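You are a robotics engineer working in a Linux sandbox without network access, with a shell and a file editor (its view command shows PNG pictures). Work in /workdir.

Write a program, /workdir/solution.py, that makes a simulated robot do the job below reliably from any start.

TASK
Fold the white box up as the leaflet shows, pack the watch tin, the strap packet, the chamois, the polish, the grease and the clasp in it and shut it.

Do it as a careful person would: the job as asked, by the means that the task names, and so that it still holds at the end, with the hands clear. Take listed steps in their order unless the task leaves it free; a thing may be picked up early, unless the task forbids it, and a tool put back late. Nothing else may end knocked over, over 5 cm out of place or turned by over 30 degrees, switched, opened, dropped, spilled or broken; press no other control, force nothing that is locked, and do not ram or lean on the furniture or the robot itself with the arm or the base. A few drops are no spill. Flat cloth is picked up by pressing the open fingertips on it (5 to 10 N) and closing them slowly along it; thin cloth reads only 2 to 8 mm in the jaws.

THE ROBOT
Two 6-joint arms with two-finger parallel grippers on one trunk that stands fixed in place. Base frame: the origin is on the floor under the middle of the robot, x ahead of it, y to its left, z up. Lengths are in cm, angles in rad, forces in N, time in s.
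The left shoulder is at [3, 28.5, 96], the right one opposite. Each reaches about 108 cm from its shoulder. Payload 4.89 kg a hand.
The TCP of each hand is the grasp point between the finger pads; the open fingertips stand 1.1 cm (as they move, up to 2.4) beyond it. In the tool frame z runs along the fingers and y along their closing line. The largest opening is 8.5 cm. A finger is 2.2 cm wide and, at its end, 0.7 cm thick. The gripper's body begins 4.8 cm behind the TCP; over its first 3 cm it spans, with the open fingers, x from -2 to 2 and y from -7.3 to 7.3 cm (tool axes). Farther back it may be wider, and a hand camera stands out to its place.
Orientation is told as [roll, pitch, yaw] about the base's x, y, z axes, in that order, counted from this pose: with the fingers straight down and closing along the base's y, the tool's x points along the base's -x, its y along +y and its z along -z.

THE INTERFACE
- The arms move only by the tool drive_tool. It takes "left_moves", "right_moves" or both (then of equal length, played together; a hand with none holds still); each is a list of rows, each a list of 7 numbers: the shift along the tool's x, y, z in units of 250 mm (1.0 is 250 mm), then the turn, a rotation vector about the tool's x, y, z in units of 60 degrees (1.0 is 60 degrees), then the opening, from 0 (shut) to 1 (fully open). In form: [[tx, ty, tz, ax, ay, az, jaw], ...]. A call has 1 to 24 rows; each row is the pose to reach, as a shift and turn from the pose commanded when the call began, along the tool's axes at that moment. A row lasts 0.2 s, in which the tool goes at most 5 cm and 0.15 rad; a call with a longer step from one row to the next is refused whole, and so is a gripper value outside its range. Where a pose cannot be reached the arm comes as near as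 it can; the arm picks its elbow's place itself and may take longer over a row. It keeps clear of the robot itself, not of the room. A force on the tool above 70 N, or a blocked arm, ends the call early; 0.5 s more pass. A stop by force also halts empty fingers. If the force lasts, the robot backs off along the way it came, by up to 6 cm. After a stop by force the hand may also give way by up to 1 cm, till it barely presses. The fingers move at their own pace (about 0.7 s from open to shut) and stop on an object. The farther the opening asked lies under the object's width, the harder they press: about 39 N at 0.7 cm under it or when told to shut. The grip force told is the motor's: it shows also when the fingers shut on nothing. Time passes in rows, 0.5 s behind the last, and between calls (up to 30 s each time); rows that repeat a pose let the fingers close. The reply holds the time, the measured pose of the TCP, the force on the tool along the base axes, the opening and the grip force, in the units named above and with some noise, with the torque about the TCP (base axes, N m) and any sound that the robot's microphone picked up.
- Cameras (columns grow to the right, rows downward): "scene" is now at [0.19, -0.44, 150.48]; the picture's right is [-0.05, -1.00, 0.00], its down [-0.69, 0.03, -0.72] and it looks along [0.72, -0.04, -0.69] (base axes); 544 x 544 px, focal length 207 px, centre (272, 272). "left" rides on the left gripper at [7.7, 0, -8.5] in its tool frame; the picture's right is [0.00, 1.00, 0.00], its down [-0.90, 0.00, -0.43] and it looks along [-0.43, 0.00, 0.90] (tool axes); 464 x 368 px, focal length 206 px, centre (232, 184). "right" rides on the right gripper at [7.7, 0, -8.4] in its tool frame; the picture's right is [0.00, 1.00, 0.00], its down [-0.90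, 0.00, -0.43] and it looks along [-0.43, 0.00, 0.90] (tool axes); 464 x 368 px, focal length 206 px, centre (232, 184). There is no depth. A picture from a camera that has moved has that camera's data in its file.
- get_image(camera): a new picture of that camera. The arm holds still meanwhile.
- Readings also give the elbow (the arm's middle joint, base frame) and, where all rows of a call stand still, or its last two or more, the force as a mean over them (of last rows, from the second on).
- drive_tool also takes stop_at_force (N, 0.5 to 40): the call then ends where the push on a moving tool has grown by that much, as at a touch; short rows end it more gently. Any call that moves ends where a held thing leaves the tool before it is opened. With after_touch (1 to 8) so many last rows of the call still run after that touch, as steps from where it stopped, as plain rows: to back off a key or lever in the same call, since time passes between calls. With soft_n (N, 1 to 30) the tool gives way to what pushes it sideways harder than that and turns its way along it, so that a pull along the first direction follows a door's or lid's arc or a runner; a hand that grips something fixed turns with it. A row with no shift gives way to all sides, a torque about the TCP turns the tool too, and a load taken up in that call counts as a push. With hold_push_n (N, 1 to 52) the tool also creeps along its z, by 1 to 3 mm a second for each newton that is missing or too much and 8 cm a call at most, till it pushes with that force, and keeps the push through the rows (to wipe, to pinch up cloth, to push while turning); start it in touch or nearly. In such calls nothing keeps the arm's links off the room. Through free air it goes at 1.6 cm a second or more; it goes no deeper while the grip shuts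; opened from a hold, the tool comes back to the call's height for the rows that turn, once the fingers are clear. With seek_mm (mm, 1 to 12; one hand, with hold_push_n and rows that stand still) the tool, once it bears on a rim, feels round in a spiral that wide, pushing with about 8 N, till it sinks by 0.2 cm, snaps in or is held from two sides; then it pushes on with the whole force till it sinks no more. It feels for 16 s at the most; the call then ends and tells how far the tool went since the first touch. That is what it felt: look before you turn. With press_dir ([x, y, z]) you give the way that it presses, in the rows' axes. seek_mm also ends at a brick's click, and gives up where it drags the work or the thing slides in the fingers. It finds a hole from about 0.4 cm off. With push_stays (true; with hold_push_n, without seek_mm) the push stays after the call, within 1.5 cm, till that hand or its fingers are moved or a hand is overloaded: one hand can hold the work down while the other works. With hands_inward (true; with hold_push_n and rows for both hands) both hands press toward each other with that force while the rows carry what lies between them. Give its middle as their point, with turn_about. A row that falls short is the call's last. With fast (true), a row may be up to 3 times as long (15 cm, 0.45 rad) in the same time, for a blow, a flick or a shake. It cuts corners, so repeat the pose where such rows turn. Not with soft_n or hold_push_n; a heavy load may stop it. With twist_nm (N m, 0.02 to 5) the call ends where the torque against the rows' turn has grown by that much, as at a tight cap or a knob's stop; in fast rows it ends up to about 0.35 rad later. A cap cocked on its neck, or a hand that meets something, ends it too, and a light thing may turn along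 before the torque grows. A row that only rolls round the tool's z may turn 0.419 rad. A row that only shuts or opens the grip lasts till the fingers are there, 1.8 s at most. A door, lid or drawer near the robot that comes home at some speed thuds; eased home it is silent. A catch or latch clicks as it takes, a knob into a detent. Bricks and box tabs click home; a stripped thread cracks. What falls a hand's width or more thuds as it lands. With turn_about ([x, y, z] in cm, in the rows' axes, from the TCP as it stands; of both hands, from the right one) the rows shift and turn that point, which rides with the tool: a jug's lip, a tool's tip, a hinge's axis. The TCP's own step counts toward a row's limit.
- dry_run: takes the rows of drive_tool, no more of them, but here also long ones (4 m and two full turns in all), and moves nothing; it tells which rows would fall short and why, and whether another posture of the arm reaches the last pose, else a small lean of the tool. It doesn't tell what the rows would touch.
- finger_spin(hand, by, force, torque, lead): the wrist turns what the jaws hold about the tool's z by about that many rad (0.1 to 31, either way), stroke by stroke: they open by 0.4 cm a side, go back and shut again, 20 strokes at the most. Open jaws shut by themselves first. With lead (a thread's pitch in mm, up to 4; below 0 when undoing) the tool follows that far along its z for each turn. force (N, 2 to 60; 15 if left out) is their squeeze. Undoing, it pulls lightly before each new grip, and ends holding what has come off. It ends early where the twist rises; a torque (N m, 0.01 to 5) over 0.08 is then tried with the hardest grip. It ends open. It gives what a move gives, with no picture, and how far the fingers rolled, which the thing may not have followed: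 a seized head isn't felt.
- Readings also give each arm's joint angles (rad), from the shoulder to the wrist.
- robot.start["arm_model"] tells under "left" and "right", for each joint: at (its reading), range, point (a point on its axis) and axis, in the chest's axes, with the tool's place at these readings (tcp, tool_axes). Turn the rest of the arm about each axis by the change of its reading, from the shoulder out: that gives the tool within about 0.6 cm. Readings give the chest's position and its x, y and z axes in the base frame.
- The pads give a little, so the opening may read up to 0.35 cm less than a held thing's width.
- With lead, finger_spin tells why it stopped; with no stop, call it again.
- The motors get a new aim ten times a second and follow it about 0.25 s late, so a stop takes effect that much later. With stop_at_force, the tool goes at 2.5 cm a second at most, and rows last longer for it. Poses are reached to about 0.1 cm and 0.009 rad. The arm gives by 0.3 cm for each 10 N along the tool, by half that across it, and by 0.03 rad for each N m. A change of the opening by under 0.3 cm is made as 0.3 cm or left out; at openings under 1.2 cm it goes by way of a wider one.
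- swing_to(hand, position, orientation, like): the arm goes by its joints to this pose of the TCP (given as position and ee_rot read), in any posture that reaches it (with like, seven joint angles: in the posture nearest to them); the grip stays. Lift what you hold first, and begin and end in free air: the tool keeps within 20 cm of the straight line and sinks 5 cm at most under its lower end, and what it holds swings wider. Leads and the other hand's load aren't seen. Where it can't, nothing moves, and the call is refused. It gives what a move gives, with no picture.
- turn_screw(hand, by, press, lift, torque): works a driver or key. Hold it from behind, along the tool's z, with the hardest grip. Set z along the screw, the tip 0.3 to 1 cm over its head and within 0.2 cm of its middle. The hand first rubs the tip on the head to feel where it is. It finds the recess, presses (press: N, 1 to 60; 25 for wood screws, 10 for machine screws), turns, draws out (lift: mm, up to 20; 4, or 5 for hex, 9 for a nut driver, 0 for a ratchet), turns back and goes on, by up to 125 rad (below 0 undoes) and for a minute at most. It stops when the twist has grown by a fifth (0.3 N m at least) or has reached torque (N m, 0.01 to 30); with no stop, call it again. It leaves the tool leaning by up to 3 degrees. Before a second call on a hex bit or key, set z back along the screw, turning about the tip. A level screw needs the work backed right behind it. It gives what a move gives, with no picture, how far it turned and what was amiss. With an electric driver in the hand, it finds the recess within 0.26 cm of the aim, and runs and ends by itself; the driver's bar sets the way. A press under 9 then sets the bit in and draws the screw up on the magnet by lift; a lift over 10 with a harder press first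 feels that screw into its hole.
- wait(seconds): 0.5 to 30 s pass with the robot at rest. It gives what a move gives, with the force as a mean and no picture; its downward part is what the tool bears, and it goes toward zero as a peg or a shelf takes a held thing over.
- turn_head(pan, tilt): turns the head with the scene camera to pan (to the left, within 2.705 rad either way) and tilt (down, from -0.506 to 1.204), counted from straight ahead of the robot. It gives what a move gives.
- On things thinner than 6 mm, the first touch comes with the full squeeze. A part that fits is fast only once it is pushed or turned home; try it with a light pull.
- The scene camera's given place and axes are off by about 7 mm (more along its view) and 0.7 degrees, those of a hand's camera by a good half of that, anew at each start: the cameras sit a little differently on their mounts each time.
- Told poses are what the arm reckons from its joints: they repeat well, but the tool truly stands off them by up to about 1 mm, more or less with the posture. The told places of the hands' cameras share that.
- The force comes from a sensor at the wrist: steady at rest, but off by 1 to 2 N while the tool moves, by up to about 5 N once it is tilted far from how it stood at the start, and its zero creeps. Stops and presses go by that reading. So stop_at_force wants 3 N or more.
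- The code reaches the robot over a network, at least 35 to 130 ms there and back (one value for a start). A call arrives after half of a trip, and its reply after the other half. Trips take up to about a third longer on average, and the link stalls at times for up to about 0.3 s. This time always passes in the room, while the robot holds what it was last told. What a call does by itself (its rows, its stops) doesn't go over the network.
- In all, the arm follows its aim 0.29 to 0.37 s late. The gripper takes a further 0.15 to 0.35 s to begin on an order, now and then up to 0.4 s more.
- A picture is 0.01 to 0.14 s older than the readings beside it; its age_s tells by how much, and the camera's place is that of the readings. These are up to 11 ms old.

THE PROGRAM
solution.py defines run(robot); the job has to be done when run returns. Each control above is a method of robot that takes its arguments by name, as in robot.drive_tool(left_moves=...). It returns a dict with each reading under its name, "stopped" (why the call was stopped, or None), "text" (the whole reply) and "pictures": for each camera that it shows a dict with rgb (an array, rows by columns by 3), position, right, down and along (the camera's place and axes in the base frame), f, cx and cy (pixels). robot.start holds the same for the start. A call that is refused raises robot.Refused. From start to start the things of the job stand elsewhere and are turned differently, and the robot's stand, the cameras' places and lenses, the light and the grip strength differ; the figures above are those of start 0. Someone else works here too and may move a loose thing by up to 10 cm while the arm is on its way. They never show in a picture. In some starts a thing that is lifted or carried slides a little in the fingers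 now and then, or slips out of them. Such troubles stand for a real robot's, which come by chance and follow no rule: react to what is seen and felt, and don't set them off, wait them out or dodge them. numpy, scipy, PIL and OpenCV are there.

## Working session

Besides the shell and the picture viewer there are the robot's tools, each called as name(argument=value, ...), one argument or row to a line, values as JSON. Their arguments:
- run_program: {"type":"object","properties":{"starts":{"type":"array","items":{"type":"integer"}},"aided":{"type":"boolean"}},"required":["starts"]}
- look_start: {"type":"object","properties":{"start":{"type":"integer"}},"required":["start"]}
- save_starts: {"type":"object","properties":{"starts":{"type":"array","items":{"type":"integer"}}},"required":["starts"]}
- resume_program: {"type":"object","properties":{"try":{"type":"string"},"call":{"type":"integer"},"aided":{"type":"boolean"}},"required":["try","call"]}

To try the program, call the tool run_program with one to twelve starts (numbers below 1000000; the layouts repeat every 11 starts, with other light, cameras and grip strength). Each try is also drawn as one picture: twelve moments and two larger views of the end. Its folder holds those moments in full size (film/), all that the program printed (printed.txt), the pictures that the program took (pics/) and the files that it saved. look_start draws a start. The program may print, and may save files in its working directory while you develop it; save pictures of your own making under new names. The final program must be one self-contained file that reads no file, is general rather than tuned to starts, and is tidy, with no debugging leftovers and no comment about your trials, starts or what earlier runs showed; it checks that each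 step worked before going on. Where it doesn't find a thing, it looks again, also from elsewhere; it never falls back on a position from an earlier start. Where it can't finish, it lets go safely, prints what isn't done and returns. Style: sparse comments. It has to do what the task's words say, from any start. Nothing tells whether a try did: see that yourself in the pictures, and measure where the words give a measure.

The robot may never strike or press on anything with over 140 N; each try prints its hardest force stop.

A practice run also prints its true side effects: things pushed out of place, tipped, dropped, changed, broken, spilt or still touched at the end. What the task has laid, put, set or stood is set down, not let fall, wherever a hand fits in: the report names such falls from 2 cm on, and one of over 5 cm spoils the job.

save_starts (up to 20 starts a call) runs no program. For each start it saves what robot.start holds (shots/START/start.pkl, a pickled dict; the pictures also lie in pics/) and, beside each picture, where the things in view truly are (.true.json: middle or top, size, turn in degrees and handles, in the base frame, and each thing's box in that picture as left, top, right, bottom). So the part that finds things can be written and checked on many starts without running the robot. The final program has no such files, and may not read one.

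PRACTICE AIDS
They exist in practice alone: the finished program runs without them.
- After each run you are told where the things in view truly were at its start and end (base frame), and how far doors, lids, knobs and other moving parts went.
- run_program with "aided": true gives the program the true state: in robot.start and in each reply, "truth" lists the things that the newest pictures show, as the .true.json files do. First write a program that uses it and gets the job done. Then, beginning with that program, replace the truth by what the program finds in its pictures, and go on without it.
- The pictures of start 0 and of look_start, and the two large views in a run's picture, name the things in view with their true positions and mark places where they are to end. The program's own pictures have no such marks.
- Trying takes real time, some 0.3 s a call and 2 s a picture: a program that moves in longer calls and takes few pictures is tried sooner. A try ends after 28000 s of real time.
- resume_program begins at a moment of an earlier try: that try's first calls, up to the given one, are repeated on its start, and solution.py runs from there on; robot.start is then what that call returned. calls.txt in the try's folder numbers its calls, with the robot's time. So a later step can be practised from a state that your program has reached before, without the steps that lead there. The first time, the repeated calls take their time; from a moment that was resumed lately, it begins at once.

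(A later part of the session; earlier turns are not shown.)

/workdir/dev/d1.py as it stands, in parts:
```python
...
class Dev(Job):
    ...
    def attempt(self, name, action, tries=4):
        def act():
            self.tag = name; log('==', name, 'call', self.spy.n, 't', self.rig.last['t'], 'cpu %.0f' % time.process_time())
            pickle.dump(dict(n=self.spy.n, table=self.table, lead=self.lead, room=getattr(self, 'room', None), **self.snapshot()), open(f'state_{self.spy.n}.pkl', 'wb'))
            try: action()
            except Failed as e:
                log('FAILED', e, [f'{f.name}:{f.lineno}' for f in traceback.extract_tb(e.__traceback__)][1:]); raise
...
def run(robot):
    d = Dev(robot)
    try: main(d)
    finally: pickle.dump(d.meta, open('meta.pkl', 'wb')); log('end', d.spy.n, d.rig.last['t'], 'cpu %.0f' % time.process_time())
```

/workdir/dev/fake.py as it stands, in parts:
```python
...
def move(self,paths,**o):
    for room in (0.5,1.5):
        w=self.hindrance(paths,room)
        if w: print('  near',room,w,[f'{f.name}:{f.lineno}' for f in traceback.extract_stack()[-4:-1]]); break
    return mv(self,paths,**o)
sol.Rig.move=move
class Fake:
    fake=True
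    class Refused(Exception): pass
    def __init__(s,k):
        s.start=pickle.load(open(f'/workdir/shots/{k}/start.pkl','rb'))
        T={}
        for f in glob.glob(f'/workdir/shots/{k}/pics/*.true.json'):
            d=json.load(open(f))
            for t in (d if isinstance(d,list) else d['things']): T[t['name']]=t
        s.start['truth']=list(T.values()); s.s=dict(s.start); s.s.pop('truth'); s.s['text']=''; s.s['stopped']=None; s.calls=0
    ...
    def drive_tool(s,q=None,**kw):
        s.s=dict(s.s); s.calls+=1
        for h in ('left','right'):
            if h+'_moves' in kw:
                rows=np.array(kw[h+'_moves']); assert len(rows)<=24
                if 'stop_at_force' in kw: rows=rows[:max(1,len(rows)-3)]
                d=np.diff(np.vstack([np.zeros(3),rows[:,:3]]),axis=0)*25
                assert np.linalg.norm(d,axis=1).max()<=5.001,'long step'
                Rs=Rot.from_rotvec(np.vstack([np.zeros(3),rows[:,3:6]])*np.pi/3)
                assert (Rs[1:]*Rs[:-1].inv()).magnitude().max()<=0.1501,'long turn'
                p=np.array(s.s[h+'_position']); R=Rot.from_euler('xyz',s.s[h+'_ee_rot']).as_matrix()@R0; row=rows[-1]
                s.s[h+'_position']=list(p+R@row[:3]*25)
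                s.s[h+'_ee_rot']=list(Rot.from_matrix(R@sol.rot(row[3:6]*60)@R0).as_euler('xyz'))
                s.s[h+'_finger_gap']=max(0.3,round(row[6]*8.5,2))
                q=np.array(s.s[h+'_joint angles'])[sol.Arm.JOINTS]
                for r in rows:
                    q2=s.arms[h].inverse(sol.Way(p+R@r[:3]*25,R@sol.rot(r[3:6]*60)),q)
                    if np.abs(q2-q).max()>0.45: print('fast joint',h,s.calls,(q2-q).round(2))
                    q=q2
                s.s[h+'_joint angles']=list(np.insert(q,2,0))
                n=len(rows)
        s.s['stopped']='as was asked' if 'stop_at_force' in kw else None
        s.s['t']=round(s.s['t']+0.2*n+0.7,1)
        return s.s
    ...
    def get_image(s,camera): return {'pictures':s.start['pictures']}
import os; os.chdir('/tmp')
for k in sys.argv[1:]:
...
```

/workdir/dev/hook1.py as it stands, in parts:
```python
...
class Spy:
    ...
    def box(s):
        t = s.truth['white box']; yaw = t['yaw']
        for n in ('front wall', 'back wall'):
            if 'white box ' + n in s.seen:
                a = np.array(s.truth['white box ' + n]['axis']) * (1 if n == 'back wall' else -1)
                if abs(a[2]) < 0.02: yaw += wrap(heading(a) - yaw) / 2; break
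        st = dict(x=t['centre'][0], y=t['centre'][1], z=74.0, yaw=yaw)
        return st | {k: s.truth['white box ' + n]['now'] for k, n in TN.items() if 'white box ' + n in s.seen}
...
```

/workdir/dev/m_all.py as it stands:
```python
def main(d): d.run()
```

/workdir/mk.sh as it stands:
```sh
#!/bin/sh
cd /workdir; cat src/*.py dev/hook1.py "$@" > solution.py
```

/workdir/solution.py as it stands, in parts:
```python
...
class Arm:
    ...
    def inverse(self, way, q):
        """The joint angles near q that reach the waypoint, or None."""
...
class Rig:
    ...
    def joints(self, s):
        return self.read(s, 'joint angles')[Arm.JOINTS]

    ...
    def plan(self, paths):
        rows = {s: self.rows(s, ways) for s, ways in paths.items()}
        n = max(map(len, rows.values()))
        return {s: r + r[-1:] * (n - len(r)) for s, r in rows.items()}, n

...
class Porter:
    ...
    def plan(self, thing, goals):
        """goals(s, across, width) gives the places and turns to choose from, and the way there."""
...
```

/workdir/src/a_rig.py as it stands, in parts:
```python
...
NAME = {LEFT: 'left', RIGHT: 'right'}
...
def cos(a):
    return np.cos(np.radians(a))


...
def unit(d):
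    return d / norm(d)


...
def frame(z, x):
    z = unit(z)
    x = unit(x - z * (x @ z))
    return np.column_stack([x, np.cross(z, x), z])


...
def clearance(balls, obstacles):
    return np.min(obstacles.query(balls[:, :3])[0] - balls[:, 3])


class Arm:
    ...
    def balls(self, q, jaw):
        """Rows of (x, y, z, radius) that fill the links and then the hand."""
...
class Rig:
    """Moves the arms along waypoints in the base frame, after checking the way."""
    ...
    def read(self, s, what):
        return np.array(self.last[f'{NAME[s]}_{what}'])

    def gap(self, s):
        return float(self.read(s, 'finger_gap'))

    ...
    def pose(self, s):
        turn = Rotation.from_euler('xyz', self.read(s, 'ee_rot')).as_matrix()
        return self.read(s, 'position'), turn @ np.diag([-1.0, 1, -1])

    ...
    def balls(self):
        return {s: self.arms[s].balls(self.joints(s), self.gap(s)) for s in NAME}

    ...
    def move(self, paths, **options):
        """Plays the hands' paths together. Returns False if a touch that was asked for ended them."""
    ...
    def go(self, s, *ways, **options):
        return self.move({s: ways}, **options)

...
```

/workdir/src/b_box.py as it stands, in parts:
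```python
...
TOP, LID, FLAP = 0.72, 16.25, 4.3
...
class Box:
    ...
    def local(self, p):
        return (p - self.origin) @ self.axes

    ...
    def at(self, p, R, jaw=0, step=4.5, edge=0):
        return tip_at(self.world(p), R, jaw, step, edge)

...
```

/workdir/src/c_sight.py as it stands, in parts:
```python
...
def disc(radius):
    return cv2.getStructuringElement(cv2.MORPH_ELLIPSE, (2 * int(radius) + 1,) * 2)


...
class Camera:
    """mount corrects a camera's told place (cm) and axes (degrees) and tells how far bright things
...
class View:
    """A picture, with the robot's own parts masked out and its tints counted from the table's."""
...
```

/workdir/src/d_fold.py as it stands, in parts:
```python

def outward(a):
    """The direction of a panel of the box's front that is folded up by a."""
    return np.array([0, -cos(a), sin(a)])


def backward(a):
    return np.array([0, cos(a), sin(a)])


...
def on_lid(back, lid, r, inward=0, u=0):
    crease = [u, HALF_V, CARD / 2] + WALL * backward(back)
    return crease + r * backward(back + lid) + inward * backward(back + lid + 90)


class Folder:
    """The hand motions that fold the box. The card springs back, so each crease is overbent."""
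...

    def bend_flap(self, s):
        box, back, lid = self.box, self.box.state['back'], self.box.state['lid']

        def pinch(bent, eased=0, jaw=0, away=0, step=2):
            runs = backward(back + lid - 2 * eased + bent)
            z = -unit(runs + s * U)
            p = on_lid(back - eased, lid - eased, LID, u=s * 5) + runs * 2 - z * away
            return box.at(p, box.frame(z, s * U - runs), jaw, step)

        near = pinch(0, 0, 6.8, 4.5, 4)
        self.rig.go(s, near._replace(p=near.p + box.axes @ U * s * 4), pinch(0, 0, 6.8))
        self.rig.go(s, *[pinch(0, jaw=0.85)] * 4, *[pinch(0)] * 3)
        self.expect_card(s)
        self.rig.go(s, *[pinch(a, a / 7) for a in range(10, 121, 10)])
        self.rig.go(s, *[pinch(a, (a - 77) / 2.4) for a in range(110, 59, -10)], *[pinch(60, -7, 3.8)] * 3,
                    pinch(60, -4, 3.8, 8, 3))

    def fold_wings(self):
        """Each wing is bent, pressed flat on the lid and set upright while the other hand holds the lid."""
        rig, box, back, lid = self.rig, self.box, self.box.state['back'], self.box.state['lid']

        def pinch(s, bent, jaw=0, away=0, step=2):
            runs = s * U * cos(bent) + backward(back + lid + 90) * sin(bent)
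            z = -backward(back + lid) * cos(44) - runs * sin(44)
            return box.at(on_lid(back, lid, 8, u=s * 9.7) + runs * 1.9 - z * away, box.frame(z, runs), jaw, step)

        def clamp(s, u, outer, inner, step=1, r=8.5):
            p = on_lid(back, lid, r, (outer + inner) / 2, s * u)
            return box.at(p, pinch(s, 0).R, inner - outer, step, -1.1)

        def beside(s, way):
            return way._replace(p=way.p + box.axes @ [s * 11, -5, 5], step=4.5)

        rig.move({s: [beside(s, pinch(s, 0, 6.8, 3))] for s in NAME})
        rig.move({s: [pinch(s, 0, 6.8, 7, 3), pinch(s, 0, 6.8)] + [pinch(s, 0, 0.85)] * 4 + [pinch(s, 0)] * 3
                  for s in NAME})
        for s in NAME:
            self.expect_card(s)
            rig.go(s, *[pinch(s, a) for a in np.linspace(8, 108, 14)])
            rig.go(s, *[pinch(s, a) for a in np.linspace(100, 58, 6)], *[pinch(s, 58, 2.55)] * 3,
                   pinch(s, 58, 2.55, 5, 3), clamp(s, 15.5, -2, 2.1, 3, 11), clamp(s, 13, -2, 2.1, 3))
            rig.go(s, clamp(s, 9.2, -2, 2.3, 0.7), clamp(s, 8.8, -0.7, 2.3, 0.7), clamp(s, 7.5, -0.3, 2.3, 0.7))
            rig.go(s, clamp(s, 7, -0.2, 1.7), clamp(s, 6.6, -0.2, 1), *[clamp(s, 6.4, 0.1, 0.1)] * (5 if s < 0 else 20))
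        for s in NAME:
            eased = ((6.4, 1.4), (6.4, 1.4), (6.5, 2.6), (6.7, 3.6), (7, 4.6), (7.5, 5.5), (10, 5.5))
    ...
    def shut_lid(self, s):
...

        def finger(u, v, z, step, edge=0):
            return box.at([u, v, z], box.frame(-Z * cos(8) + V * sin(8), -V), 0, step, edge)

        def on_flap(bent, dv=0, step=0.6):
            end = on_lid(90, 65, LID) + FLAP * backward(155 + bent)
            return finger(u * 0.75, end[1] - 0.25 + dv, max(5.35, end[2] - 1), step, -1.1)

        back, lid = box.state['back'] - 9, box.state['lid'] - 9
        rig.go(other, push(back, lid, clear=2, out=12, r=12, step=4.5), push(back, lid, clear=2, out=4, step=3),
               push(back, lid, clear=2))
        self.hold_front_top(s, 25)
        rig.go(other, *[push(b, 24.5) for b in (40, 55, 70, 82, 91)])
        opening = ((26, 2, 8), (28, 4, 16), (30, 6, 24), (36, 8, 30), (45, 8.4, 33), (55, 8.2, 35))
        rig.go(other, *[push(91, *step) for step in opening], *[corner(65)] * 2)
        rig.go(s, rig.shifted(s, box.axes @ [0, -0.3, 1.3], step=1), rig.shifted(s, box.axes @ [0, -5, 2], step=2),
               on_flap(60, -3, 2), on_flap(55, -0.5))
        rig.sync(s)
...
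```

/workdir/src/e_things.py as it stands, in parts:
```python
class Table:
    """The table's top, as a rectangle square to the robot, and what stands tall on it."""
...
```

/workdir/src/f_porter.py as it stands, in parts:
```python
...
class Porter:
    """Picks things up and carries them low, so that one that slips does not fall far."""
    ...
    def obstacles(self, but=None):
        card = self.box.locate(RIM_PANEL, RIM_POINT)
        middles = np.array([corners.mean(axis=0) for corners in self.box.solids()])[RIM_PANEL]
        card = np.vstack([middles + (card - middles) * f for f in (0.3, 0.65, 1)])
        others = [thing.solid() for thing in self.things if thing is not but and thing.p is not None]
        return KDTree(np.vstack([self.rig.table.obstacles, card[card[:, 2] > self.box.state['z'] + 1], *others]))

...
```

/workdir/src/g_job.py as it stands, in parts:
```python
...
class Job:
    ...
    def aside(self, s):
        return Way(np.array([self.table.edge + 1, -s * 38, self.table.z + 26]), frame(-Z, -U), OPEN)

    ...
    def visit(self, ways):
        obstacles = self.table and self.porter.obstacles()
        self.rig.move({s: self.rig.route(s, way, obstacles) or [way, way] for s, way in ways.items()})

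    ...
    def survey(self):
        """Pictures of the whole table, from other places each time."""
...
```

```bash
cd /workdir; sed -i 's/table=self.table, lead/table=self.table and vars(self.table) | dict(grid=None), lead/' dev/d1.py; ./mk.sh dev/d1.py dev/m_all.py
python3 - <<'E'
s=open('/workdir/dev/fake.py').read()
a=s.index("import os; os.chdir")
s=s[:a].replace("for room in (0.5,1.5):","for room in (0.5,):")+'''import os,time; os.chdir('/tmp')
V='-v' in sys.argv
sol.log=lambda *a: print(*a) if (V or a[0].startswith(('FAILED','   convey'))) and not a[0].startswith('    ') else None
sol.Porter.holding=lambda self,s: self.rig.aim[s].jaw<6.1 and self.rig.gap(s)>2
sol.Folder.expect_card=lambda *a: None
seat=sol.Folder.seat_tabs
def seat2(self,s): seat(self,s); self.rig.heard='click'
sol.Folder.seat_tabs=seat2
ears=sol.Folder.fold_ear
class J(sol.Dev):
    def view(self,s): return None
    def explore(self):
        self.box.state|=self.spy.box(); st=self.spy.start; B=np.vstack([*self.rig.balls().values()])
        vs=[sol.View(p,sol.Camera(),B) for p in st['pictures'].values()]
        T=self.table=self.rig.table=sol.Table(vs,self.box); k=self.k%11
        T.edge=T.low[0]=64.6 if k in(2,5,9) else 59.75
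        g=T.grid; yc=(T.low[1]+T.high[1])/2 if T.high[1]-T.low[1]>112 else {10:-14}.get(k,self.box.state['y']); T.low[1]=yc-60; T.high[1]=yc+60; T.high[0]=T.edge+64
        m=T.tall>0; ys=g.points[m][:,1]; near=m&(g.points[...,0]>T.edge+38)&(abs(g.points[...,1]-yc)<26); x0=max(T.edge+39,np.percentile(g.points[near][:,0],1))
        T.tall=np.uint8((g.points[...,0]>x0)&(g.points[...,0]<T.high[0])&(abs(g.points[...,1]-yc+(10 if k==9 else 0))<21.5))
        foot=g.points[T.tall>sol.cv2.erode(T.tall,sol.disc(1))][::2]; T.obstacles=np.vstack([foot+sol.Z*z for z in range(1,32,2)])
        print('table',T.low,T.high,x0)
        self.lead=-1 if sol.cos(self.box.state['yaw'])>0 else 1; self.quality=1
        for n in range(3): self.survey()
        self.visit({s:self.aside(s) for s in sol.NAME})
        for t in self.things: x=self.spy.truth[t.name]; t.p=np.array([*x['centre'][:2],74.]); t.yaw=x['yaw']
    def look(self,pose,hands,panels=()):
        self.visit({s:pose(s) for s in hands})
        for s in hands:
            c=sol.clearance(self.rig.balls()[s],self.porter.obstacles())
            if c<2: print('  tight look',self.tag,pose.__name__,c)
        return [None]*len(hands)
    def sight(self,thing,s,radius=13):
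        u,v,_=abs(self.box.local(thing.p)); thing.p[2]=74+0.3*(u<10 and v<8.6 and self.box.state['front']>0)
for k in sys.argv[1:]:
    if k=='-v': continue
    f=Fake(int(k)); print('== start',k); j=J(f); j.k=int(k); t=time.time(); j.run(); print('t',f.s['t'],'calls',f.calls,'cpu %.0f'%(time.time()-t))
'''
open('/workdir/dev/fake.py','w').write(s)
E
python3 dev/fake.py 3 -v 2>&1 | cut -c1-220 | tail -70
```

```text
Trying to set the polish aside: a finger met something on its way to the polish.
== set the polish aside call 31 t 49.3 cpu 2
   convey right tilt 0 jaw 6.4 turn -26 to [ 65.   -38.    76.59] 4
FAILED a finger met something on its way to the polish ['park:1275', 'convey:1543', 'convey:1304', 'take:1086']
Trying to set the polish aside: a finger met something on its way to the polish.
== set the polish aside call 39 t 61.1 cpu 3
   convey right tilt 0 jaw 6.4 turn -26 to [ 65.   -38.    76.59] 4
FAILED a finger met something on its way to the polish ['park:1275', 'convey:1543', 'convey:1304', 'take:1086']
Trying to set the polish aside: a finger met something on its way to the polish.
FAILED the polish stays in the way ['raise_first_side:1346', 'make_room:1263']
Trying to fold up the first side: the polish stays in the way.
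== fold up the first side call 49 t 75.1 cpu 3
== set the polish aside call 51 t 78.3 cpu 3
   convey right tilt 0 jaw 6.4 turn -26 to [ 65.   -38.    76.59] 4
FAILED a finger met something on its way to the polish ['park:1275', 'convey:1543', 'convey:1304', 'take:1086']
Trying to set the polish aside: a finger met something on its way to the polish.
== set the polish aside call 59 t 89.5 cpu 4
   convey right tilt 0 jaw 6.4 turn -26 to [ 65.   -38.    76.59] 4
FAILED a finger met something on its way to the polish ['park:1275', 'convey:1543', 'convey:1304', 'take:1086']
Trying to set the polish aside: a finger met something on its way to the polish.
== set the polish aside call 67 t 101.3 cpu 4
   convey right tilt 0 jaw 6.4 turn -26 to [ 65.   -38.    76.59] 4
FAILED a finger met something on its way to the polish ['park:1275', 'convey:1543', 'convey:1304', 'take:1086']
Trying to set the polish aside: a finger met something on its way to the polish.
== set the polish aside call 75 t 113.1 cpu 5
   convey right tilt 0 jaw 6.4 turn -26 to [ 65.   -38.    76.59] 4
FAILED a finger met something on its way to the polish ['park:1275', 'convey:1543', 'convey:1304', 'take:1086']
Trying to set the polish aside: a finger met something on its way to the polish.
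FAILED the polish stays in the way ['raise_first_side:1346', 'make_room:1263']
Trying to fold up the first side: the polish stays in the way.
== fold up the first side call 85 t 127.1 cpu 5
== set the polish aside call 87 t 130.3 cpu 5
   convey right tilt 0 jaw 6.4 turn -26 to [ 65.   -38.    76.59] 4
FAILED a finger met something on its way to the polish ['park:1275', 'convey:1543', 'convey:1304', 'take:1086']
Trying to set the polish aside: a finger met something on its way to the polish.
== set the polish aside call 95 t 141.5 cpu 6
   convey right tilt 0 jaw 6.4 turn -26 to [ 65.   -38.    76.59] 4
FAILED a finger met something on its way to the polish ['park:1275', 'convey:1543', 'convey:1304', 'take:1086']
Trying to set the polish aside: a finger met something on its way to the polish.
== set the polish aside call 103 t 153.3 cpu 6
   convey right tilt 0 jaw 6.4 turn -26 to [ 65.   -38.    76.59] 4
FAILED a finger met something on its way to the polish ['park:1275', 'convey:1543', 'convey:1304', 'take:1086']
Trying to set the polish aside: a finger met something on its way to the polish.
== set the polish aside call 111 t 165.1 cpu 7
   convey right tilt 0 jaw 6.4 turn -26 to [ 65.   -38.    76.59] 4
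FAILED a finger met something on its way to the polish ['park:1275', 'convey:1543', 'convey:1304', 'take:1086']
Trying to set the polish aside: a finger met something on its way to the polish.
FAILED the polish stays in the way ['raise_first_side:1346', 'make_room:1263']
Trying to fold up the first side: the polish stays in the way.
== fold up the first side call 121 t 179.1 cpu 7
== set the polish aside call 123 t 182.3 cpu 7
   convey right tilt 0 jaw 6.4 turn -26 to [ 65.   -38.    76.59] 4
FAILED a finger met something on its way to the polish ['park:1275', 'convey:1543', 'convey:1304', 'take:1086']
Trying to set the polish aside: a finger met something on its way to the polish.
== set the polish aside call 131 t 193.5 cpu 8
   convey right tilt 0 jaw 6.4 turn -26 to [ 65.   -38.    76.59] 4
FAILED a finger met something on its way to the polish ['park:1275', 'convey:1543', 'convey:1304', 'take:1086']
Trying to set the polish aside: a finger met something on its way to the polish.
== set the polish aside call 139 t 205.3 cpu 8
   convey right tilt 0 jaw 6.4 turn -26 to [ 65.   -38.    76.59] 4
FAILED a finger met something on its way to the polish ['park:1275', 'convey:1543', 'convey:1304', 'take:1086']
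Trying to set the polish aside: a finger met something on its way to the polish.
== set the polish aside call 147 t 217.1 cpu 9
   convey right tilt 0 jaw 6.4 turn -26 to [ 65.   -38.    76.59] 4
FAILED a finger met something on its way to the polish ['park:1275', 'convey:1543', 'convey:1304', 'take:1086']
Trying to set the polish aside: a finger met something on its way to the polish.
FAILED the polish stays in the way ['raise_first_side:1346', 'make_room:1263']
Trying to fold up the first side: the polish stays in the way.
Not done: fold up the first side; fold up the second side; fold in the right ears; fold in the left ears; roll the front wall over and lock it; raise the back wall and the lid; bend the flap; fold in the wings; pack the 
t 231.1 calls 157 cpu 9
```

```bash
cd /workdir; sed -i "s/if 'stop_at_force' in kw: rows=/if kw.get('stop_at_force')==4: rows=/; s/'as was asked' if 'stop_at_force' in kw else/'as was asked' if kw.get('stop_at_force')==4 else/" dev/fake.py
python3 dev/fake.py 3 -v 2>&1 | cut -c1-200 | head -50
```

```text
== start 3
== find the blank and the things call 0 t 0.0 cpu 1
table [ 59.75 -70.2 ] [123.75  49.8 ] 101.0
== fold up the first side call 13 t 23.1 cpu 1
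== set the polish aside call 15 t 26.3 cpu 1
   convey right tilt 0 jaw 6.4 turn -26 to [ 65.   -38.    76.59] 4
== set the clasp aside call 24 t 42.4 cpu 2
   convey left tilt 0 jaw 5.2 turn 1 to [76.  31.  76.7] 4
== fold up the second side call 51 t 102.7 cpu 3
== fold in the right ears call 72 t 154.6 cpu 3
== fold in the left ears call 86 t 189.6 cpu 3
== roll the front wall over and lock it call 100 t 223.4 cpu 4
== raise the back wall and the lid call 146 t 322.4 cpu 5
== bend the flap call 165 t 364.1 cpu 5
  near 0.5 the left arm does not reach there ['bend_flap:1420', 'bend_flap:825', 'go:244']
FAILED the left arm does not reach there ['bend_flap:1420', 'bend_flap:825', 'go:244', 'move:11', 'move:207']
Trying to bend the flap: the left arm does not reach there.
== bend the flap call 173 t 378.5 cpu 5
  near 0.5 the left arm does not reach there ['bend_flap:1420', 'bend_flap:825', 'go:244']
FAILED the left arm does not reach there ['bend_flap:1420', 'bend_flap:825', 'go:244', 'move:11', 'move:207']
Trying to bend the flap: the left arm does not reach there.
== bend the flap call 181 t 393.9 cpu 6
  near 0.5 the left arm does not reach there ['bend_flap:1420', 'bend_flap:825', 'go:244']
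FAILED the left arm does not reach there ['bend_flap:1420', 'bend_flap:825', 'go:244', 'move:11', 'move:207']
Trying to bend the flap: the left arm does not reach there.
== bend the flap call 189 t 409.3 cpu 6
  near 0.5 the left arm does not reach there ['bend_flap:1420', 'bend_flap:825', 'go:244']
FAILED the left arm does not reach there ['bend_flap:1420', 'bend_flap:825', 'go:244', 'move:11', 'move:207']
Trying to bend the flap: the left arm does not reach there.
Not done: bend the flap; fold in the wings; pack the watch tin; pack the strap packet; pack the chamois; pack the polish; pack the grease; pack the clasp; shut the lid
t 424.7 calls 197 cpu 6
```

```bash
cd /workdir; python3 - <<'E'
s=open('/workdir/dev/fake.py').read()
s=s.replace("        if w: print('  near',room,w,[f'{f.name}:{f.lineno}' for f in traceback.extract_stack()[-4:-1]]); break\n","""        if w:
            print('  near',room,w,[f'{f.name}:{f.lineno}' for f in traceback.extract_stack()[-4:-1]])
            if 'reach' in w:
                rows,n=self.plan(paths)
                for s in rows:
                    q=self.joints(s)
                    for i,r in enumerate(rows[s]):
                        q2=self.arms[s].inverse(r,q)
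                        if q2 is None: print('    row',i,n,s,q.round(2),r.p.round(1)); break
                        q=q2
            break
""").replace("j=J(f); j.k","j=J(f); j.attempt=lambda n,a,f=j.attempt: f(n,a,1); j.k")
open('/workdir/dev/fake.py','w').write(s)
E
python3 dev/fake.py 3 2>&1 | cut -c1-200 | head -20; sed -n 820,826p solution.py
```

```text
== start 3
table [ 59.75 -70.2 ] [123.75  49.8 ] 101.0
   convey right tilt 0 jaw 6.4 turn -26 to [ 65.   -38.    76.59] 4
   convey left tilt 0 jaw 5.2 turn 1 to [76.  31.  76.7] 4
  near 0.5 the left arm does not reach there ['bend_flap:1420', 'bend_flap:825', 'go:244']
    row 9 14 -1 [-0.04  1.08  0.44  1.2   0.78 -1.47] [89.3 13.4 98.8]
FAILED the left arm does not reach there ['bend_flap:1420', 'bend_flap:825', 'go:244', 'move:21', 'move:207']
Trying to bend the flap: the left arm does not reach there.
Not done: bend the flap; fold in the wings; pack the watch tin; pack the strap packet; pack the chamois; pack the polish; pack the grease; pack the clasp; shut the lid
t 378.5 calls 173 cpu 5
            z = -unit(runs + s * U)
            p = on_lid(back - eased, lid - eased, LID, u=s * 5) + runs * 2 - z * away
            return box.at(p, box.frame(z, s * U - runs), jaw, step)

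        near = pinch(0, 0, 6.8, 4.5, 4)
        self.rig.go(s, near._replace(p=near.p + box.axes @ U * s * 4), pinch(0, 0, 6.8))
        self.rig.go(s, *[pinch(0, jaw=0.85)] * 4, *[pinch(0)] * 3)
```

```bash
cd /workdir; cat > dev/lidreach.py <<'E'
import sys; a=sys.argv[1:]; sys.argv=sys.argv[:1]
exec(open('/workdir/dev/fake.py').read())
sol.Rig.move=mv
for x,edge in ((70,59.75),(73.2,64.6)):
  for back,lid in ((26,22),(30,25),(35,29),(40,32),(45,36),(50,40)):
    out=[]
    for op in a:
      for yaw in (-93,-88):
        f=Fake(3); j=J(f); j.k=3; import io,contextlib
        with contextlib.redirect_stdout(io.StringIO()):
            j.explore(); j.table.edge=edge
            for t in j.things: t.p=None
            j.box.state|=dict(x=x,y=0,yaw=yaw,front=90,top=87,inner=92,back=back,lid=lid)|dict.fromkeys(sol.SIDES,90)
            if op!='bend_flap': j.box.state['flap']=59
            if op=='shut': j.box.state|=dict.fromkeys(sol.WINGS,93)
        try: getattr(j,op)(); out.append('ok')
        except sol.Failed as e: out.append(str(e)[4:22]+str([f.lineno for f in traceback.extract_tb(e.__traceback__)][2:3]))
    print(x,back,lid,out)
E
python3 dev/lidreach.py bend_flap fold_wings shut
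```

```text
70 26 22 ['left arm does not [825]', 'left arm does not [825]', 'left arm does not [848]', 'right arm does not[848]', 'ok', 'ok']
70 30 25 ['left arm does not [825]', 'left arm does not [825]', 'left arm does not [848]', 'right arm does not[848]', 'ok', 'ok']
70 35 29 ['left arm does not [825]', 'left arm does not [825]', 'left arm does not [849]', 'right arm does not[849]', 'ok', 'ok']
70 40 32 ['left arm does not [825]', 'ok', 'ok', 'ok', 'ok', 'ok']
70 45 36 ['ok', 'ok', 'ok', 'ok', 'ok', 'ok']
70 50 40 ['ok', 'ok', 'ok', 'ok', 'ok', 'ok']
73.2 26 22 ['left arm does not [825]', 'left arm does not [825]', 'left arm does not [848]', 'right arm does not[848]', 'left arm does not [888]', 'ok']
73.2 30 25 ['left arm does not [825]', 'left arm does not [825]', 'left arm does not [848]', 'right arm does not[848]', 'left arm does not [888]', 'ok']
73.2 35 29 ['left arm does not [825]', 'left arm does not [825]', 'left arm does not [848]', 'right arm does not[849]', 'left arm does not [888]', 'ok']
73.2 40 32 ['left arm does not [825]', 'left arm does not [825]', 'left arm does not [849]', 'right arm does not[849]', 'ok', 'ok']
73.2 45 36 ['ok', 'ok', 'ok', 'ok', 'ok', 'ok']
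73.2 50 40 ['ok', 'ok', 'ok', 'ok', 'ok', 'ok']
```

```bash
cd /workdir; python3 - <<'E'
s=open('/workdir/src/d_fold.py').read()
s=s.replace('''    def bend_flap(self, s):
        box, back, lid = self.box, self.box.state['back'], self.box.state['lid']
''','''    def catch_lid(self, s, r, u):
        """Waypoints that bring the open jaws round the resting lid's edge, r up from its hinge."""
        back, lid = self.box.state['back'], self.box.state['lid']
        z = -unit(s * U + 0.4 * backward(back + lid + 90) + 0.35 * backward(back + lid))
        R = self.box.frame(z, -backward(back + lid))
        return [self.box.at(on_lid(back, lid, r, u=s * u) - z * away, R, 6.8, step) for away, step in ((9, 4.5), (0, 2))]

    def bend_flap(self, s):
        box, back, lid = self.box, *WORKING_LID
''')
s=s.replace('''        near = pinch(0, 0, 6.8, 4.5, 4)
        self.rig.go(s, near._replace(p=near.p + box.axes @ U * s * 4), pinch(0, 0, 6.8))
''','''        self.rig.go(s, *self.catch_lid(s, LID + 2, 5.3), pinch(0, 0, 6.8, step=1))
''')
s=s.replace("rig, box, back, lid = self.rig, self.box, self.box.state['back'], self.box.state['lid']\n\n        def pinch(s, bent","rig, box, back, lid = self.rig, self.box, *WORKING_LID\n\n        def pinch(s, bent")
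s=s.replace('''        rig.move({s: [beside(s, pinch(s, 0, 6.8, 3))] for s in NAME})
        rig.move({s: [pinch(s, 0, 6.8, 7, 3), pinch(s, 0, 6.8)] + [pinch(s, 0, 0.85)] * 4 + [pinch(s, 0)] * 3
                  for s in NAME})
''','''        rig.move({s: [*self.catch_lid(s, 9, 10.3), pinch(s, 0, 6.8, step=1)] for s in NAME})
        rig.move({s: [pinch(s, 0, 0.85)] * 4 + [pinch(s, 0)] * 3 for s in NAME})
''')
s=s.replace("box.state['back'] - 9, box.state['lid'] - 9","box.state['back'] - 5, box.state['lid'] - 5").replace("out=12, r=12, step=4.5)","out=12, r=8, step=4.5)")
s=s.replace('''

def outward(a):''','''

WORKING_LID = 44, 34


def outward(a):''',1)
open('/workdir/src/d_fold.py','w').write(s)
E
./mk.sh dev/d1.py dev/m_all.py; python3 dev/lidreach.py bend_flap fold_wings shut
```

```text
70 26 22 ['ok', 'ok', 'ok', 'ok', 'ok', 'ok']
70 30 25 ['ok', 'ok', 'ok', 'ok', 'ok', 'ok']
70 35 29 ['ok', 'ok', 'ok', 'ok', 'ok', 'ok']
70 40 32 ['ok', 'ok', 'ok', 'ok', 'ok', 'ok']
70 45 36 ['ok', 'ok', 'ok', 'ok', 'ok', 'ok']
70 50 40 ['ok', 'ok', 'ok', 'ok', 'ok', 'ok']
73.2 26 22 ['left arm does not [834]', 'ok', 'ok', 'ok', 'ok', 'ok']
73.2 30 25 ['left arm does not [834]', 'ok', 'ok', 'ok', 'ok', 'ok']
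73.2 35 29 ['left arm does not [834]', 'ok', 'ok', 'ok', 'ok', 'ok']
73.2 40 32 ['left arm does not [834]', 'ok', 'ok', 'ok', 'ok', 'ok']
73.2 45 36 ['left arm does not [834]', 'ok', 'ok', 'ok', 'ok', 'ok']
73.2 50 40 ['left arm does not [834]', 'ok', 'ok', 'ok', 'ok', 'ok']
```

```bash
cd /workdir; ls; wc -l src/* dev/*; cat mk.sh
```

```text
dev
mk.sh
pics
runs
shots
solution.py
src
start0
tmp
   265 src/a_rig.py
    87 src/b_box.py
   235 src/c_sight.py
   324 src/d_fold.py
   104 src/e_things.py
    94 src/f_porter.py
   363 src/g_job.py
     4 src/z_run.txt
   107 dev/base.py
    75 dev/c1.py
    54 dev/d1.py
    96 dev/fake.py
   282 dev/fold.py
    77 dev/guard.py
    37 dev/hook1.py
    24 dev/kin.py
    18 dev/lidreach.py
     1 dev/m_all.py
    26 dev/t1.py
    10 dev/t2.py
     6 dev/t3.py
     7 dev/t4.py
  2296 total
#!/bin/sh
cd /workdir; cat src/*.py dev/hook1.py "$@" > solution.py
```

```bash
cd /workdir; cat src/a_rig.py src/b_box.py
```

```text
"""Folds the white mailer box, packs six things into it and shuts the lid.

Lengths are in cm and angles in degrees. A side s is -1 for left and 1 for right. The box frame has
its origin on the table under the box's floor, u along the back hinge and v toward the lid.
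"""
from collections import namedtuple
from contextlib import suppress
from functools import partial
from itertools import product

import cv2
import numpy as np
from scipy.spatial import KDTree
from scipy.spatial.transform import Rotation

LEFT, RIGHT = -1, 1
NAME = {LEFT: 'left', RIGHT: 'right'}
U, V, Z = np.eye(3)
OPEN = 8.5
norm = np.linalg.norm

# A waypoint of the TCP; step is the way per row. R or jaw None leaves it as it is.
Way = namedtuple('Way', 'p R jaw step', defaults=(None, None, 4.5))


class Failed(Exception):
    pass


def sin(a):
    return np.sin(np.radians(a))


def cos(a):
    return np.cos(np.radians(a))


def heading(d):
    return np.degrees(np.arctan2(d[1], d[0]))


def wrap(a, period=360):
    return (a + period / 2) % period - period / 2


def unit(d):
    return d / norm(d)


def rot(w):
    return cv2.Rodrigues(np.radians(w, dtype=float))[0]


def turn_of(R):
    return Rotation.from_matrix(R).as_rotvec(degrees=True)


def frame(z, x):
    z = unit(z)
    x = unit(x - z * (x @ z))
    return np.column_stack([x, np.cross(z, x), z])


def finger_length(jaw):
    """How far the fingertips stand beyond the TCP."""
    return np.sqrt(5.75 ** 2 - (jaw / 2 - 0.57) ** 2) - 3.3


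def tip_at(p, R, jaw=0, step=4.5, edge=0):
    """The waypoint that puts the fingertips' middle, or their edge at tool x = edge, on p."""
    return Way(p - R @ [edge, 0, finger_length(jaw)], R, jaw, step)


def eye_at(place, target, up=-U, jaw=OPEN):
    """The waypoint from which the hand's camera sees the target clear of the fingers."""
    R = frame(target - place, up) @ rot(13.5 * V)
    return Way(place - R @ [7.7, 0, -8.5], R, jaw)


def hand_balls(way):
    tip, half = finger_length(way.jaw), way.jaw / 2
    rods = [([0, 0, -26.7], [0, 0, -10.5], 4, 6), ([7.7, 0, -10], [4, 0, -12], 3, 2), ([0, -3, -7], [0, 3, -7], 2.1, 3)]
    for k in (-1, 1):
        rods += [([0, k * (half + 0.2), tip - 0.8], [0, k * (half + 0.4), tip - 4], 1.1, 4),
                 ([0, k * (half + 1.6), tip - 5.3], [0, k * (4.2 + 0.14 * way.jaw), -6.6], 1.9, 3)]
    return np.vstack([np.linspace([*way.p + way.R @ a, r], [*way.p + way.R @ b, r], n) for a, b, r, n in rods])


def clearance(balls, obstacles):
    return np.min(obstacles.query(balls[:, :3])[0] - balls[:, 3])


class Arm:
    JOINTS = [0, 1, 3, 4, 5, 6]
    LINK_BALLS = 31

    def __init__(self, model, chest):
        self.axes = np.array([unit(np.array(model['axis'][k])) for k in self.JOINTS])
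        self.points = np.array(model['point'])[self.JOINTS] + chest
        self.zero = np.array(model['at'])[self.JOINTS]
        self.limits = np.array(model['range'])[self.JOINTS].T
        self.tcp = np.add(model['tcp'], chest)
        self.tool = Rotation.from_matrix(np.transpose(model['tool_axes'])).as_matrix()

    def forward(self, q):
        R, t, points, axes = np.eye(3), np.zeros(3), [], []
        for axis, point, angle in zip(self.axes, self.points, q - self.zero):
            points.append(R @ point + t)
            axes.append(R @ axis)
            Q = rot(axis * np.degrees(angle))
            R, t = R @ Q, R @ (point - Q @ point) + t
        return R @ self.tcp + t, R @ self.tool, np.array(points), np.array(axes)

    def inverse(self, way, q):
        """The joint angles near q that reach the waypoint, or None."""
        for _ in range(40):
            p, R, points, axes = self.forward(q)
            miss = np.r_[way.p - p, 30 * np.radians(turn_of(way.R @ R.T))]
            if norm(miss) < 0.03:
                break
            J = np.vstack([np.cross(axes, p - points).T, 30 * axes.T])
            dq = np.linalg.solve(J.T @ J + 0.5 * np.eye(6), J.T @ miss)
            q = np.clip(q + dq * min(1, 0.3 / np.abs(dq).max()), *self.limits)
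        return q if norm(miss) < 0.3 else None

    def balls(self, q, jaw):
        """Rows of (x, y, z, radius) that fill the links and then the hand."""
        p, R, (_, _, elbow, wrist1, wrist2, _), _ = self.forward(q)
        wrist3, side = p - R[:, 2] * 24.2, unit(wrist2 - wrist1)
        rods = [(elbow - side * 3, elbow + side * 15, 6.3, 4), (elbow, wrist1, 4.3, 9),
                (wrist1 - side * 2, wrist2, 4.2, 5), (wrist2 - unit(wrist3 - wrist2) * 2.5, wrist3, 4.2, 5)]
        return np.vstack([*(np.linspace([*a, r], [*b, r], n) for a, b, r, n in rods), hand_balls(Way(p, R, jaw))])


class Rig:
    """Moves the arms along waypoints in the base frame, after checking the way."""

    def __init__(self, robot):
        self.robot, self.last, self.heard, self.table, self.laden = robot, robot.start, '', None, False
        self.arms = {s: Arm(self.last['arm_model'][NAME[s]], self.last['chest position']) for s in NAME}
        self.aim = {s: Way(*self.pose(s), min(OPEN, self.gap(s))) for s in NAME}

    def read(self, s, what):
        return np.array(self.last[f'{NAME[s]}_{what}'])

    def gap(self, s):
        return float(self.read(s, 'finger_gap'))

    def joints(self, s):
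        return self.read(s, 'joint angles')[Arm.JOINTS]

    def pose(self, s):
        turn = Rotation.from_euler('xyz', self.read(s, 'ee_rot')).as_matrix()
        return self.read(s, 'position'), turn @ np.diag([-1.0, 1, -1])

    def tip(self, s):
        p, R = self.pose(s)
        return p + R[:, 2] * finger_length(self.gap(s))

    def sync(self, s):
        self.aim[s] = Way(*self.pose(s), self.aim[s].jaw)

    def shifted(self, s, by, jaw=None, step=4.5):
        return Way(self.aim[s].p + by, None, jaw, step)

    def rows(self, s, ways):
        rows, old = [], self.aim[s]
        for way in ways:
            new = Way(way.p, old.R if way.R is None else way.R, old.jaw if way.jaw is None else way.jaw)
            turn = turn_of(new.R @ old.R.T)
            n = max(1, int(np.ceil(max(norm(new.p - old.p) / way.step, norm(turn) / 8) - 1e-6)))
            rows += [Way(old.p + (new.p - old.p) * f, rot(turn * f) @ old.R, new.jaw) for f in np.arange(1, n + 1) / n]
            old = new
        return rows

    def plan(self, paths):
        rows = {s: self.rows(s, ways) for s, ways in paths.items()}
        n = max(map(len, rows.values()))
        return {s: r + r[-1:] * (n - len(r)) for s, r in rows.items()}, n

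    def balls(self):
        return {s: self.arms[s].balls(self.joints(s), self.gap(s)) for s in NAME}

    def hindrance(self, paths, room=-0.5, obstacles=None):
        """Why the arms cannot follow these paths, or None."""
        rows, n = self.plan(paths)
        q, balls = {s: self.joints(s) for s in NAME}, self.balls()
        for i in range(n):
            for s in rows:
                q[s] = self.arms[s].inverse(rows[s][i], q[s])
                if q[s] is None:
                    return f'the {NAME[s]} arm does not reach there'
                balls[s] = self.arms[s].balls(q[s], rows[s][i].jaw)
                if self.table and self.table.height_over(balls[s][:Arm.LINK_BALLS]) < max(0, room):
                    return f'the {NAME[s]} arm would meet the table'
                if obstacles and clearance(balls[s], obstacles) < -0.5:
                    return f'something is in the way of the {NAME[s]} arm'
            a, b = balls[LEFT][:, None], balls[RIGHT][None]
            if (norm(a[..., :3] - b[..., :3], axis=2) - a[..., 3] - b[..., 3]).min() < room:
                return 'the arms would meet'
        return None

    def move(self, paths, **options):
        """Plays the hands' paths together. Returns False if a touch that was asked for ended them."""
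        why = self.hindrance(paths)
        if why:
            raise Failed(why)
        rows, n = self.plan(paths)
        for i in range(0, n, 24):
            why = self.drive({s: r[i:i + 24] for s, r in rows.items()}, options)
            if why and 'left the tool' in why and not self.laden:
                return self.move({s: r[i + int(why.split()[3]) - 1:] for s, r in rows.items()}, **options)
            if why and 'as was asked' in why:
                return False
            if why:
                raise Failed(why)
        return True

    def drive(self, rows, options):
        moves = {}
        for s, part in rows.items():
            p, R = self.aim[s][:2]
            moves[NAME[s] + '_moves'] = [
                np.r_[R.T @ (row.p - p) / 25, turn_of(R.T @ row.R) / 60, np.clip(row.jaw / OPEN, 0, 1)].tolist()
                for row in part]
        try:
            self.last = self.robot.drive_tool(**moves, **options)
        except self.robot.Refused as refusal:
            raise Failed(str(refusal))
        self.heard += ''.join(line for line in self.last['text'].splitlines() if line.startswith('heard'))
        why = self.last['stopped']
        for s, part in rows.items():
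            self.aim[s] = part[-1]
            p, R = self.pose(s)
            if 'hold_push_n' in options:
                give = R @ (R.T @ self.read(s, 'contact_force') * [0.015, 0.015, 0.03])
                self.aim[s] = Way(p - give, R, part[-1].jaw)
            elif why or norm(p - part[-1].p) > 2.5 or norm(turn_of(R.T @ part[-1].R)) > 5:
                why = why or f'the {NAME[s]} hand fell short of its aim'
                self.sync(s)
        return why

    def go(self, s, *ways, **options):
        return self.move({s: ways}, **options)

    def route(self, s, way, obstacles, then=()):
        """Waypoints through free air to the way, or None. The wrist may have to turn the long way round."""
        here, turn = self.aim[s], turn_of(way.R @ self.aim[s].R.T)[2]
        detours = [[Way((here.p + way.p) / 2 + Z * lift, rot(Z * by) @ here.R, way.jaw)]
                   for lift in (3, 14) for by in (turn / 2, turn / 2 - np.sign(turn) * 180)]
        for detour in [[], *detours]:
            if not self.hindrance({s: [*detour, way, *then]}, 1, obstacles):
                return [*detour, way, way]
        return None

    def grip(self, s, jaw):
        self.go(s, self.shifted(s, 0, jaw))

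    def rise(self, s, height, jaw=None):
        self.go(s, self.shifted(s, Z * height, jaw))
        self.sync(s)

    def press(self, s, force, rows=6, jaw=None, **options):
        options.setdefault('press_dir', (self.aim[s].R.T @ -Z).tolist())
        self.go(s, *[self.shifted(s, 0, jaw)] * rows, hold_push_n=force, **options)


HALF_U, HALF_V, WALL, CARD = 10.15, 8.65, 4.8, 0.3
TOP, LID, FLAP = 0.72, 16.25, 4.3


def mirrored(*half):
    return [*half] + [(-u, v) for u, v in half[::-1]]


def blank_panels():
    """name: (parent, a point of the hinge, the way the panel runs from it, outline), all laid flat."""
    panels = {
        'floor': (None, (0, 0), (0, 1), mirrored((10.15, -8.68), (10.15, 8.68))),
        'front': ('floor', (0, -8.68), (0, -1), mirrored((10.3, -13.6), (10.3, -8.53))),
        'top': ('front', (0, -13.45), (0, -1), mirrored((9.87, -14.3), (9.87, -13.3))),
        'inner': ('top', (0, -14.15), (0, -1), mirrored((9.68, -18.83), (9.87, -14.15))),
        'back': ('floor', (0, 8.68), (0, 1), mirrored((10.3, 8.53), (10.3, 13.6))),
        'lid': ('back', (0, 13.45), (0, 1), mirrored((9.85, 13.3), (9.85, 29.89))),
        'flap': ('lid', (0, 29.74), (0, 1), mirrored((9.37, 29.59), (8.12, 33.85)))}
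    tab = np.array([(3.85, -18.83), (7.45, -18.83), (7.45, -19.14), (3.85, -19.14)])
    side = np.array([(10.0, -8.47), (15.02, -8.47), (15.02, 8.47), (10.0, 8.47)])
    wing = np.array([(9.7, 13.9), (11.3, 14.7), (12.5, 16), (13.35, 17.6), (13.78, 19), (13.78, 27.58), (9.7, 29.25)])
    for s in NAME:
        panels['tab', s] = ('inner', (0, -18.83), (0, -1), tab * (s, 1))
        panels['side', s] = ('floor', (s * 10.15, 0), (s, 0), side * (s, 1))
        panels['wing', s] = ('lid', (s * 9.7, 0), (s, 0), wing * (s, 1))
        for e, end in ((-1, 14.4), (1, 13.92)):
            ear = np.array([(10.4, 8.32), (14.83, 8.32), (14.83, end - 1.9), (13.82, end), (10.4, end)])
            panels['ear', s, e] = (('side', s), (0, e * 8.32), (0, e), ear * (s, e))
    return panels


PANELS = blank_panels()


class Box:
    """The box's place and the angles of its hinges, each named after the panel that it carries."""

    def __init__(self, x, y, z, yaw):
        self.state = dict.fromkeys(PANELS, 0.0) | dict(x=x, y=y, z=z, yaw=yaw)

    def changed(self, values):
        box = Box(0, 0, 0, 0)
        box.state = self.state | values
        return box

    @property
    def origin(self):
        return np.array([self.state[k] for k in 'xyz'])

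    @property
    def axes(self):
        return rot(Z * self.state['yaw'])

    def world(self, p):
        return self.origin + np.asarray(p) @ self.axes.T

    def local(self, p):
        return (p - self.origin) @ self.axes

    def frame(self, z, x):
        return self.axes @ frame(z, x)

    def at(self, p, R, jaw=0, step=4.5, edge=0):
        return tip_at(self.world(p), R, jaw, step, edge)

    def eye(self, place, target, up=-V):
        return eye_at(self.world(place), self.world(target), self.axes @ up)

    def placements(self):
        """The turns and shifts that take each panel from the flat blank to where it is."""
        placed = {}
        for name, (parent, hinge, runs, _) in PANELS.items():
            R, t = placed.get(parent) or (self.axes, self.origin)
            Q, hinge = rot(np.array([runs[1], -runs[0], 0]) * self.state[name]), np.array([*hinge, CARD / 2])
            placed[name] = R @ Q, t + R @ (hinge - Q @ hinge)
        return [np.array(column) for column in zip(*placed.values())]

    def locate(self, panels, points):
        R, t = self.placements()
        return np.einsum('kij,kj->ki', R[panels], points) + t[panels]

    def solids(self):
        """The corners of each panel."""
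        return [np.array([(*p, z) for z in (0, CARD) for p in panel[3]]) @ R.T + t
                for panel, R, t in zip(PANELS.values(), *self.placements())]
```

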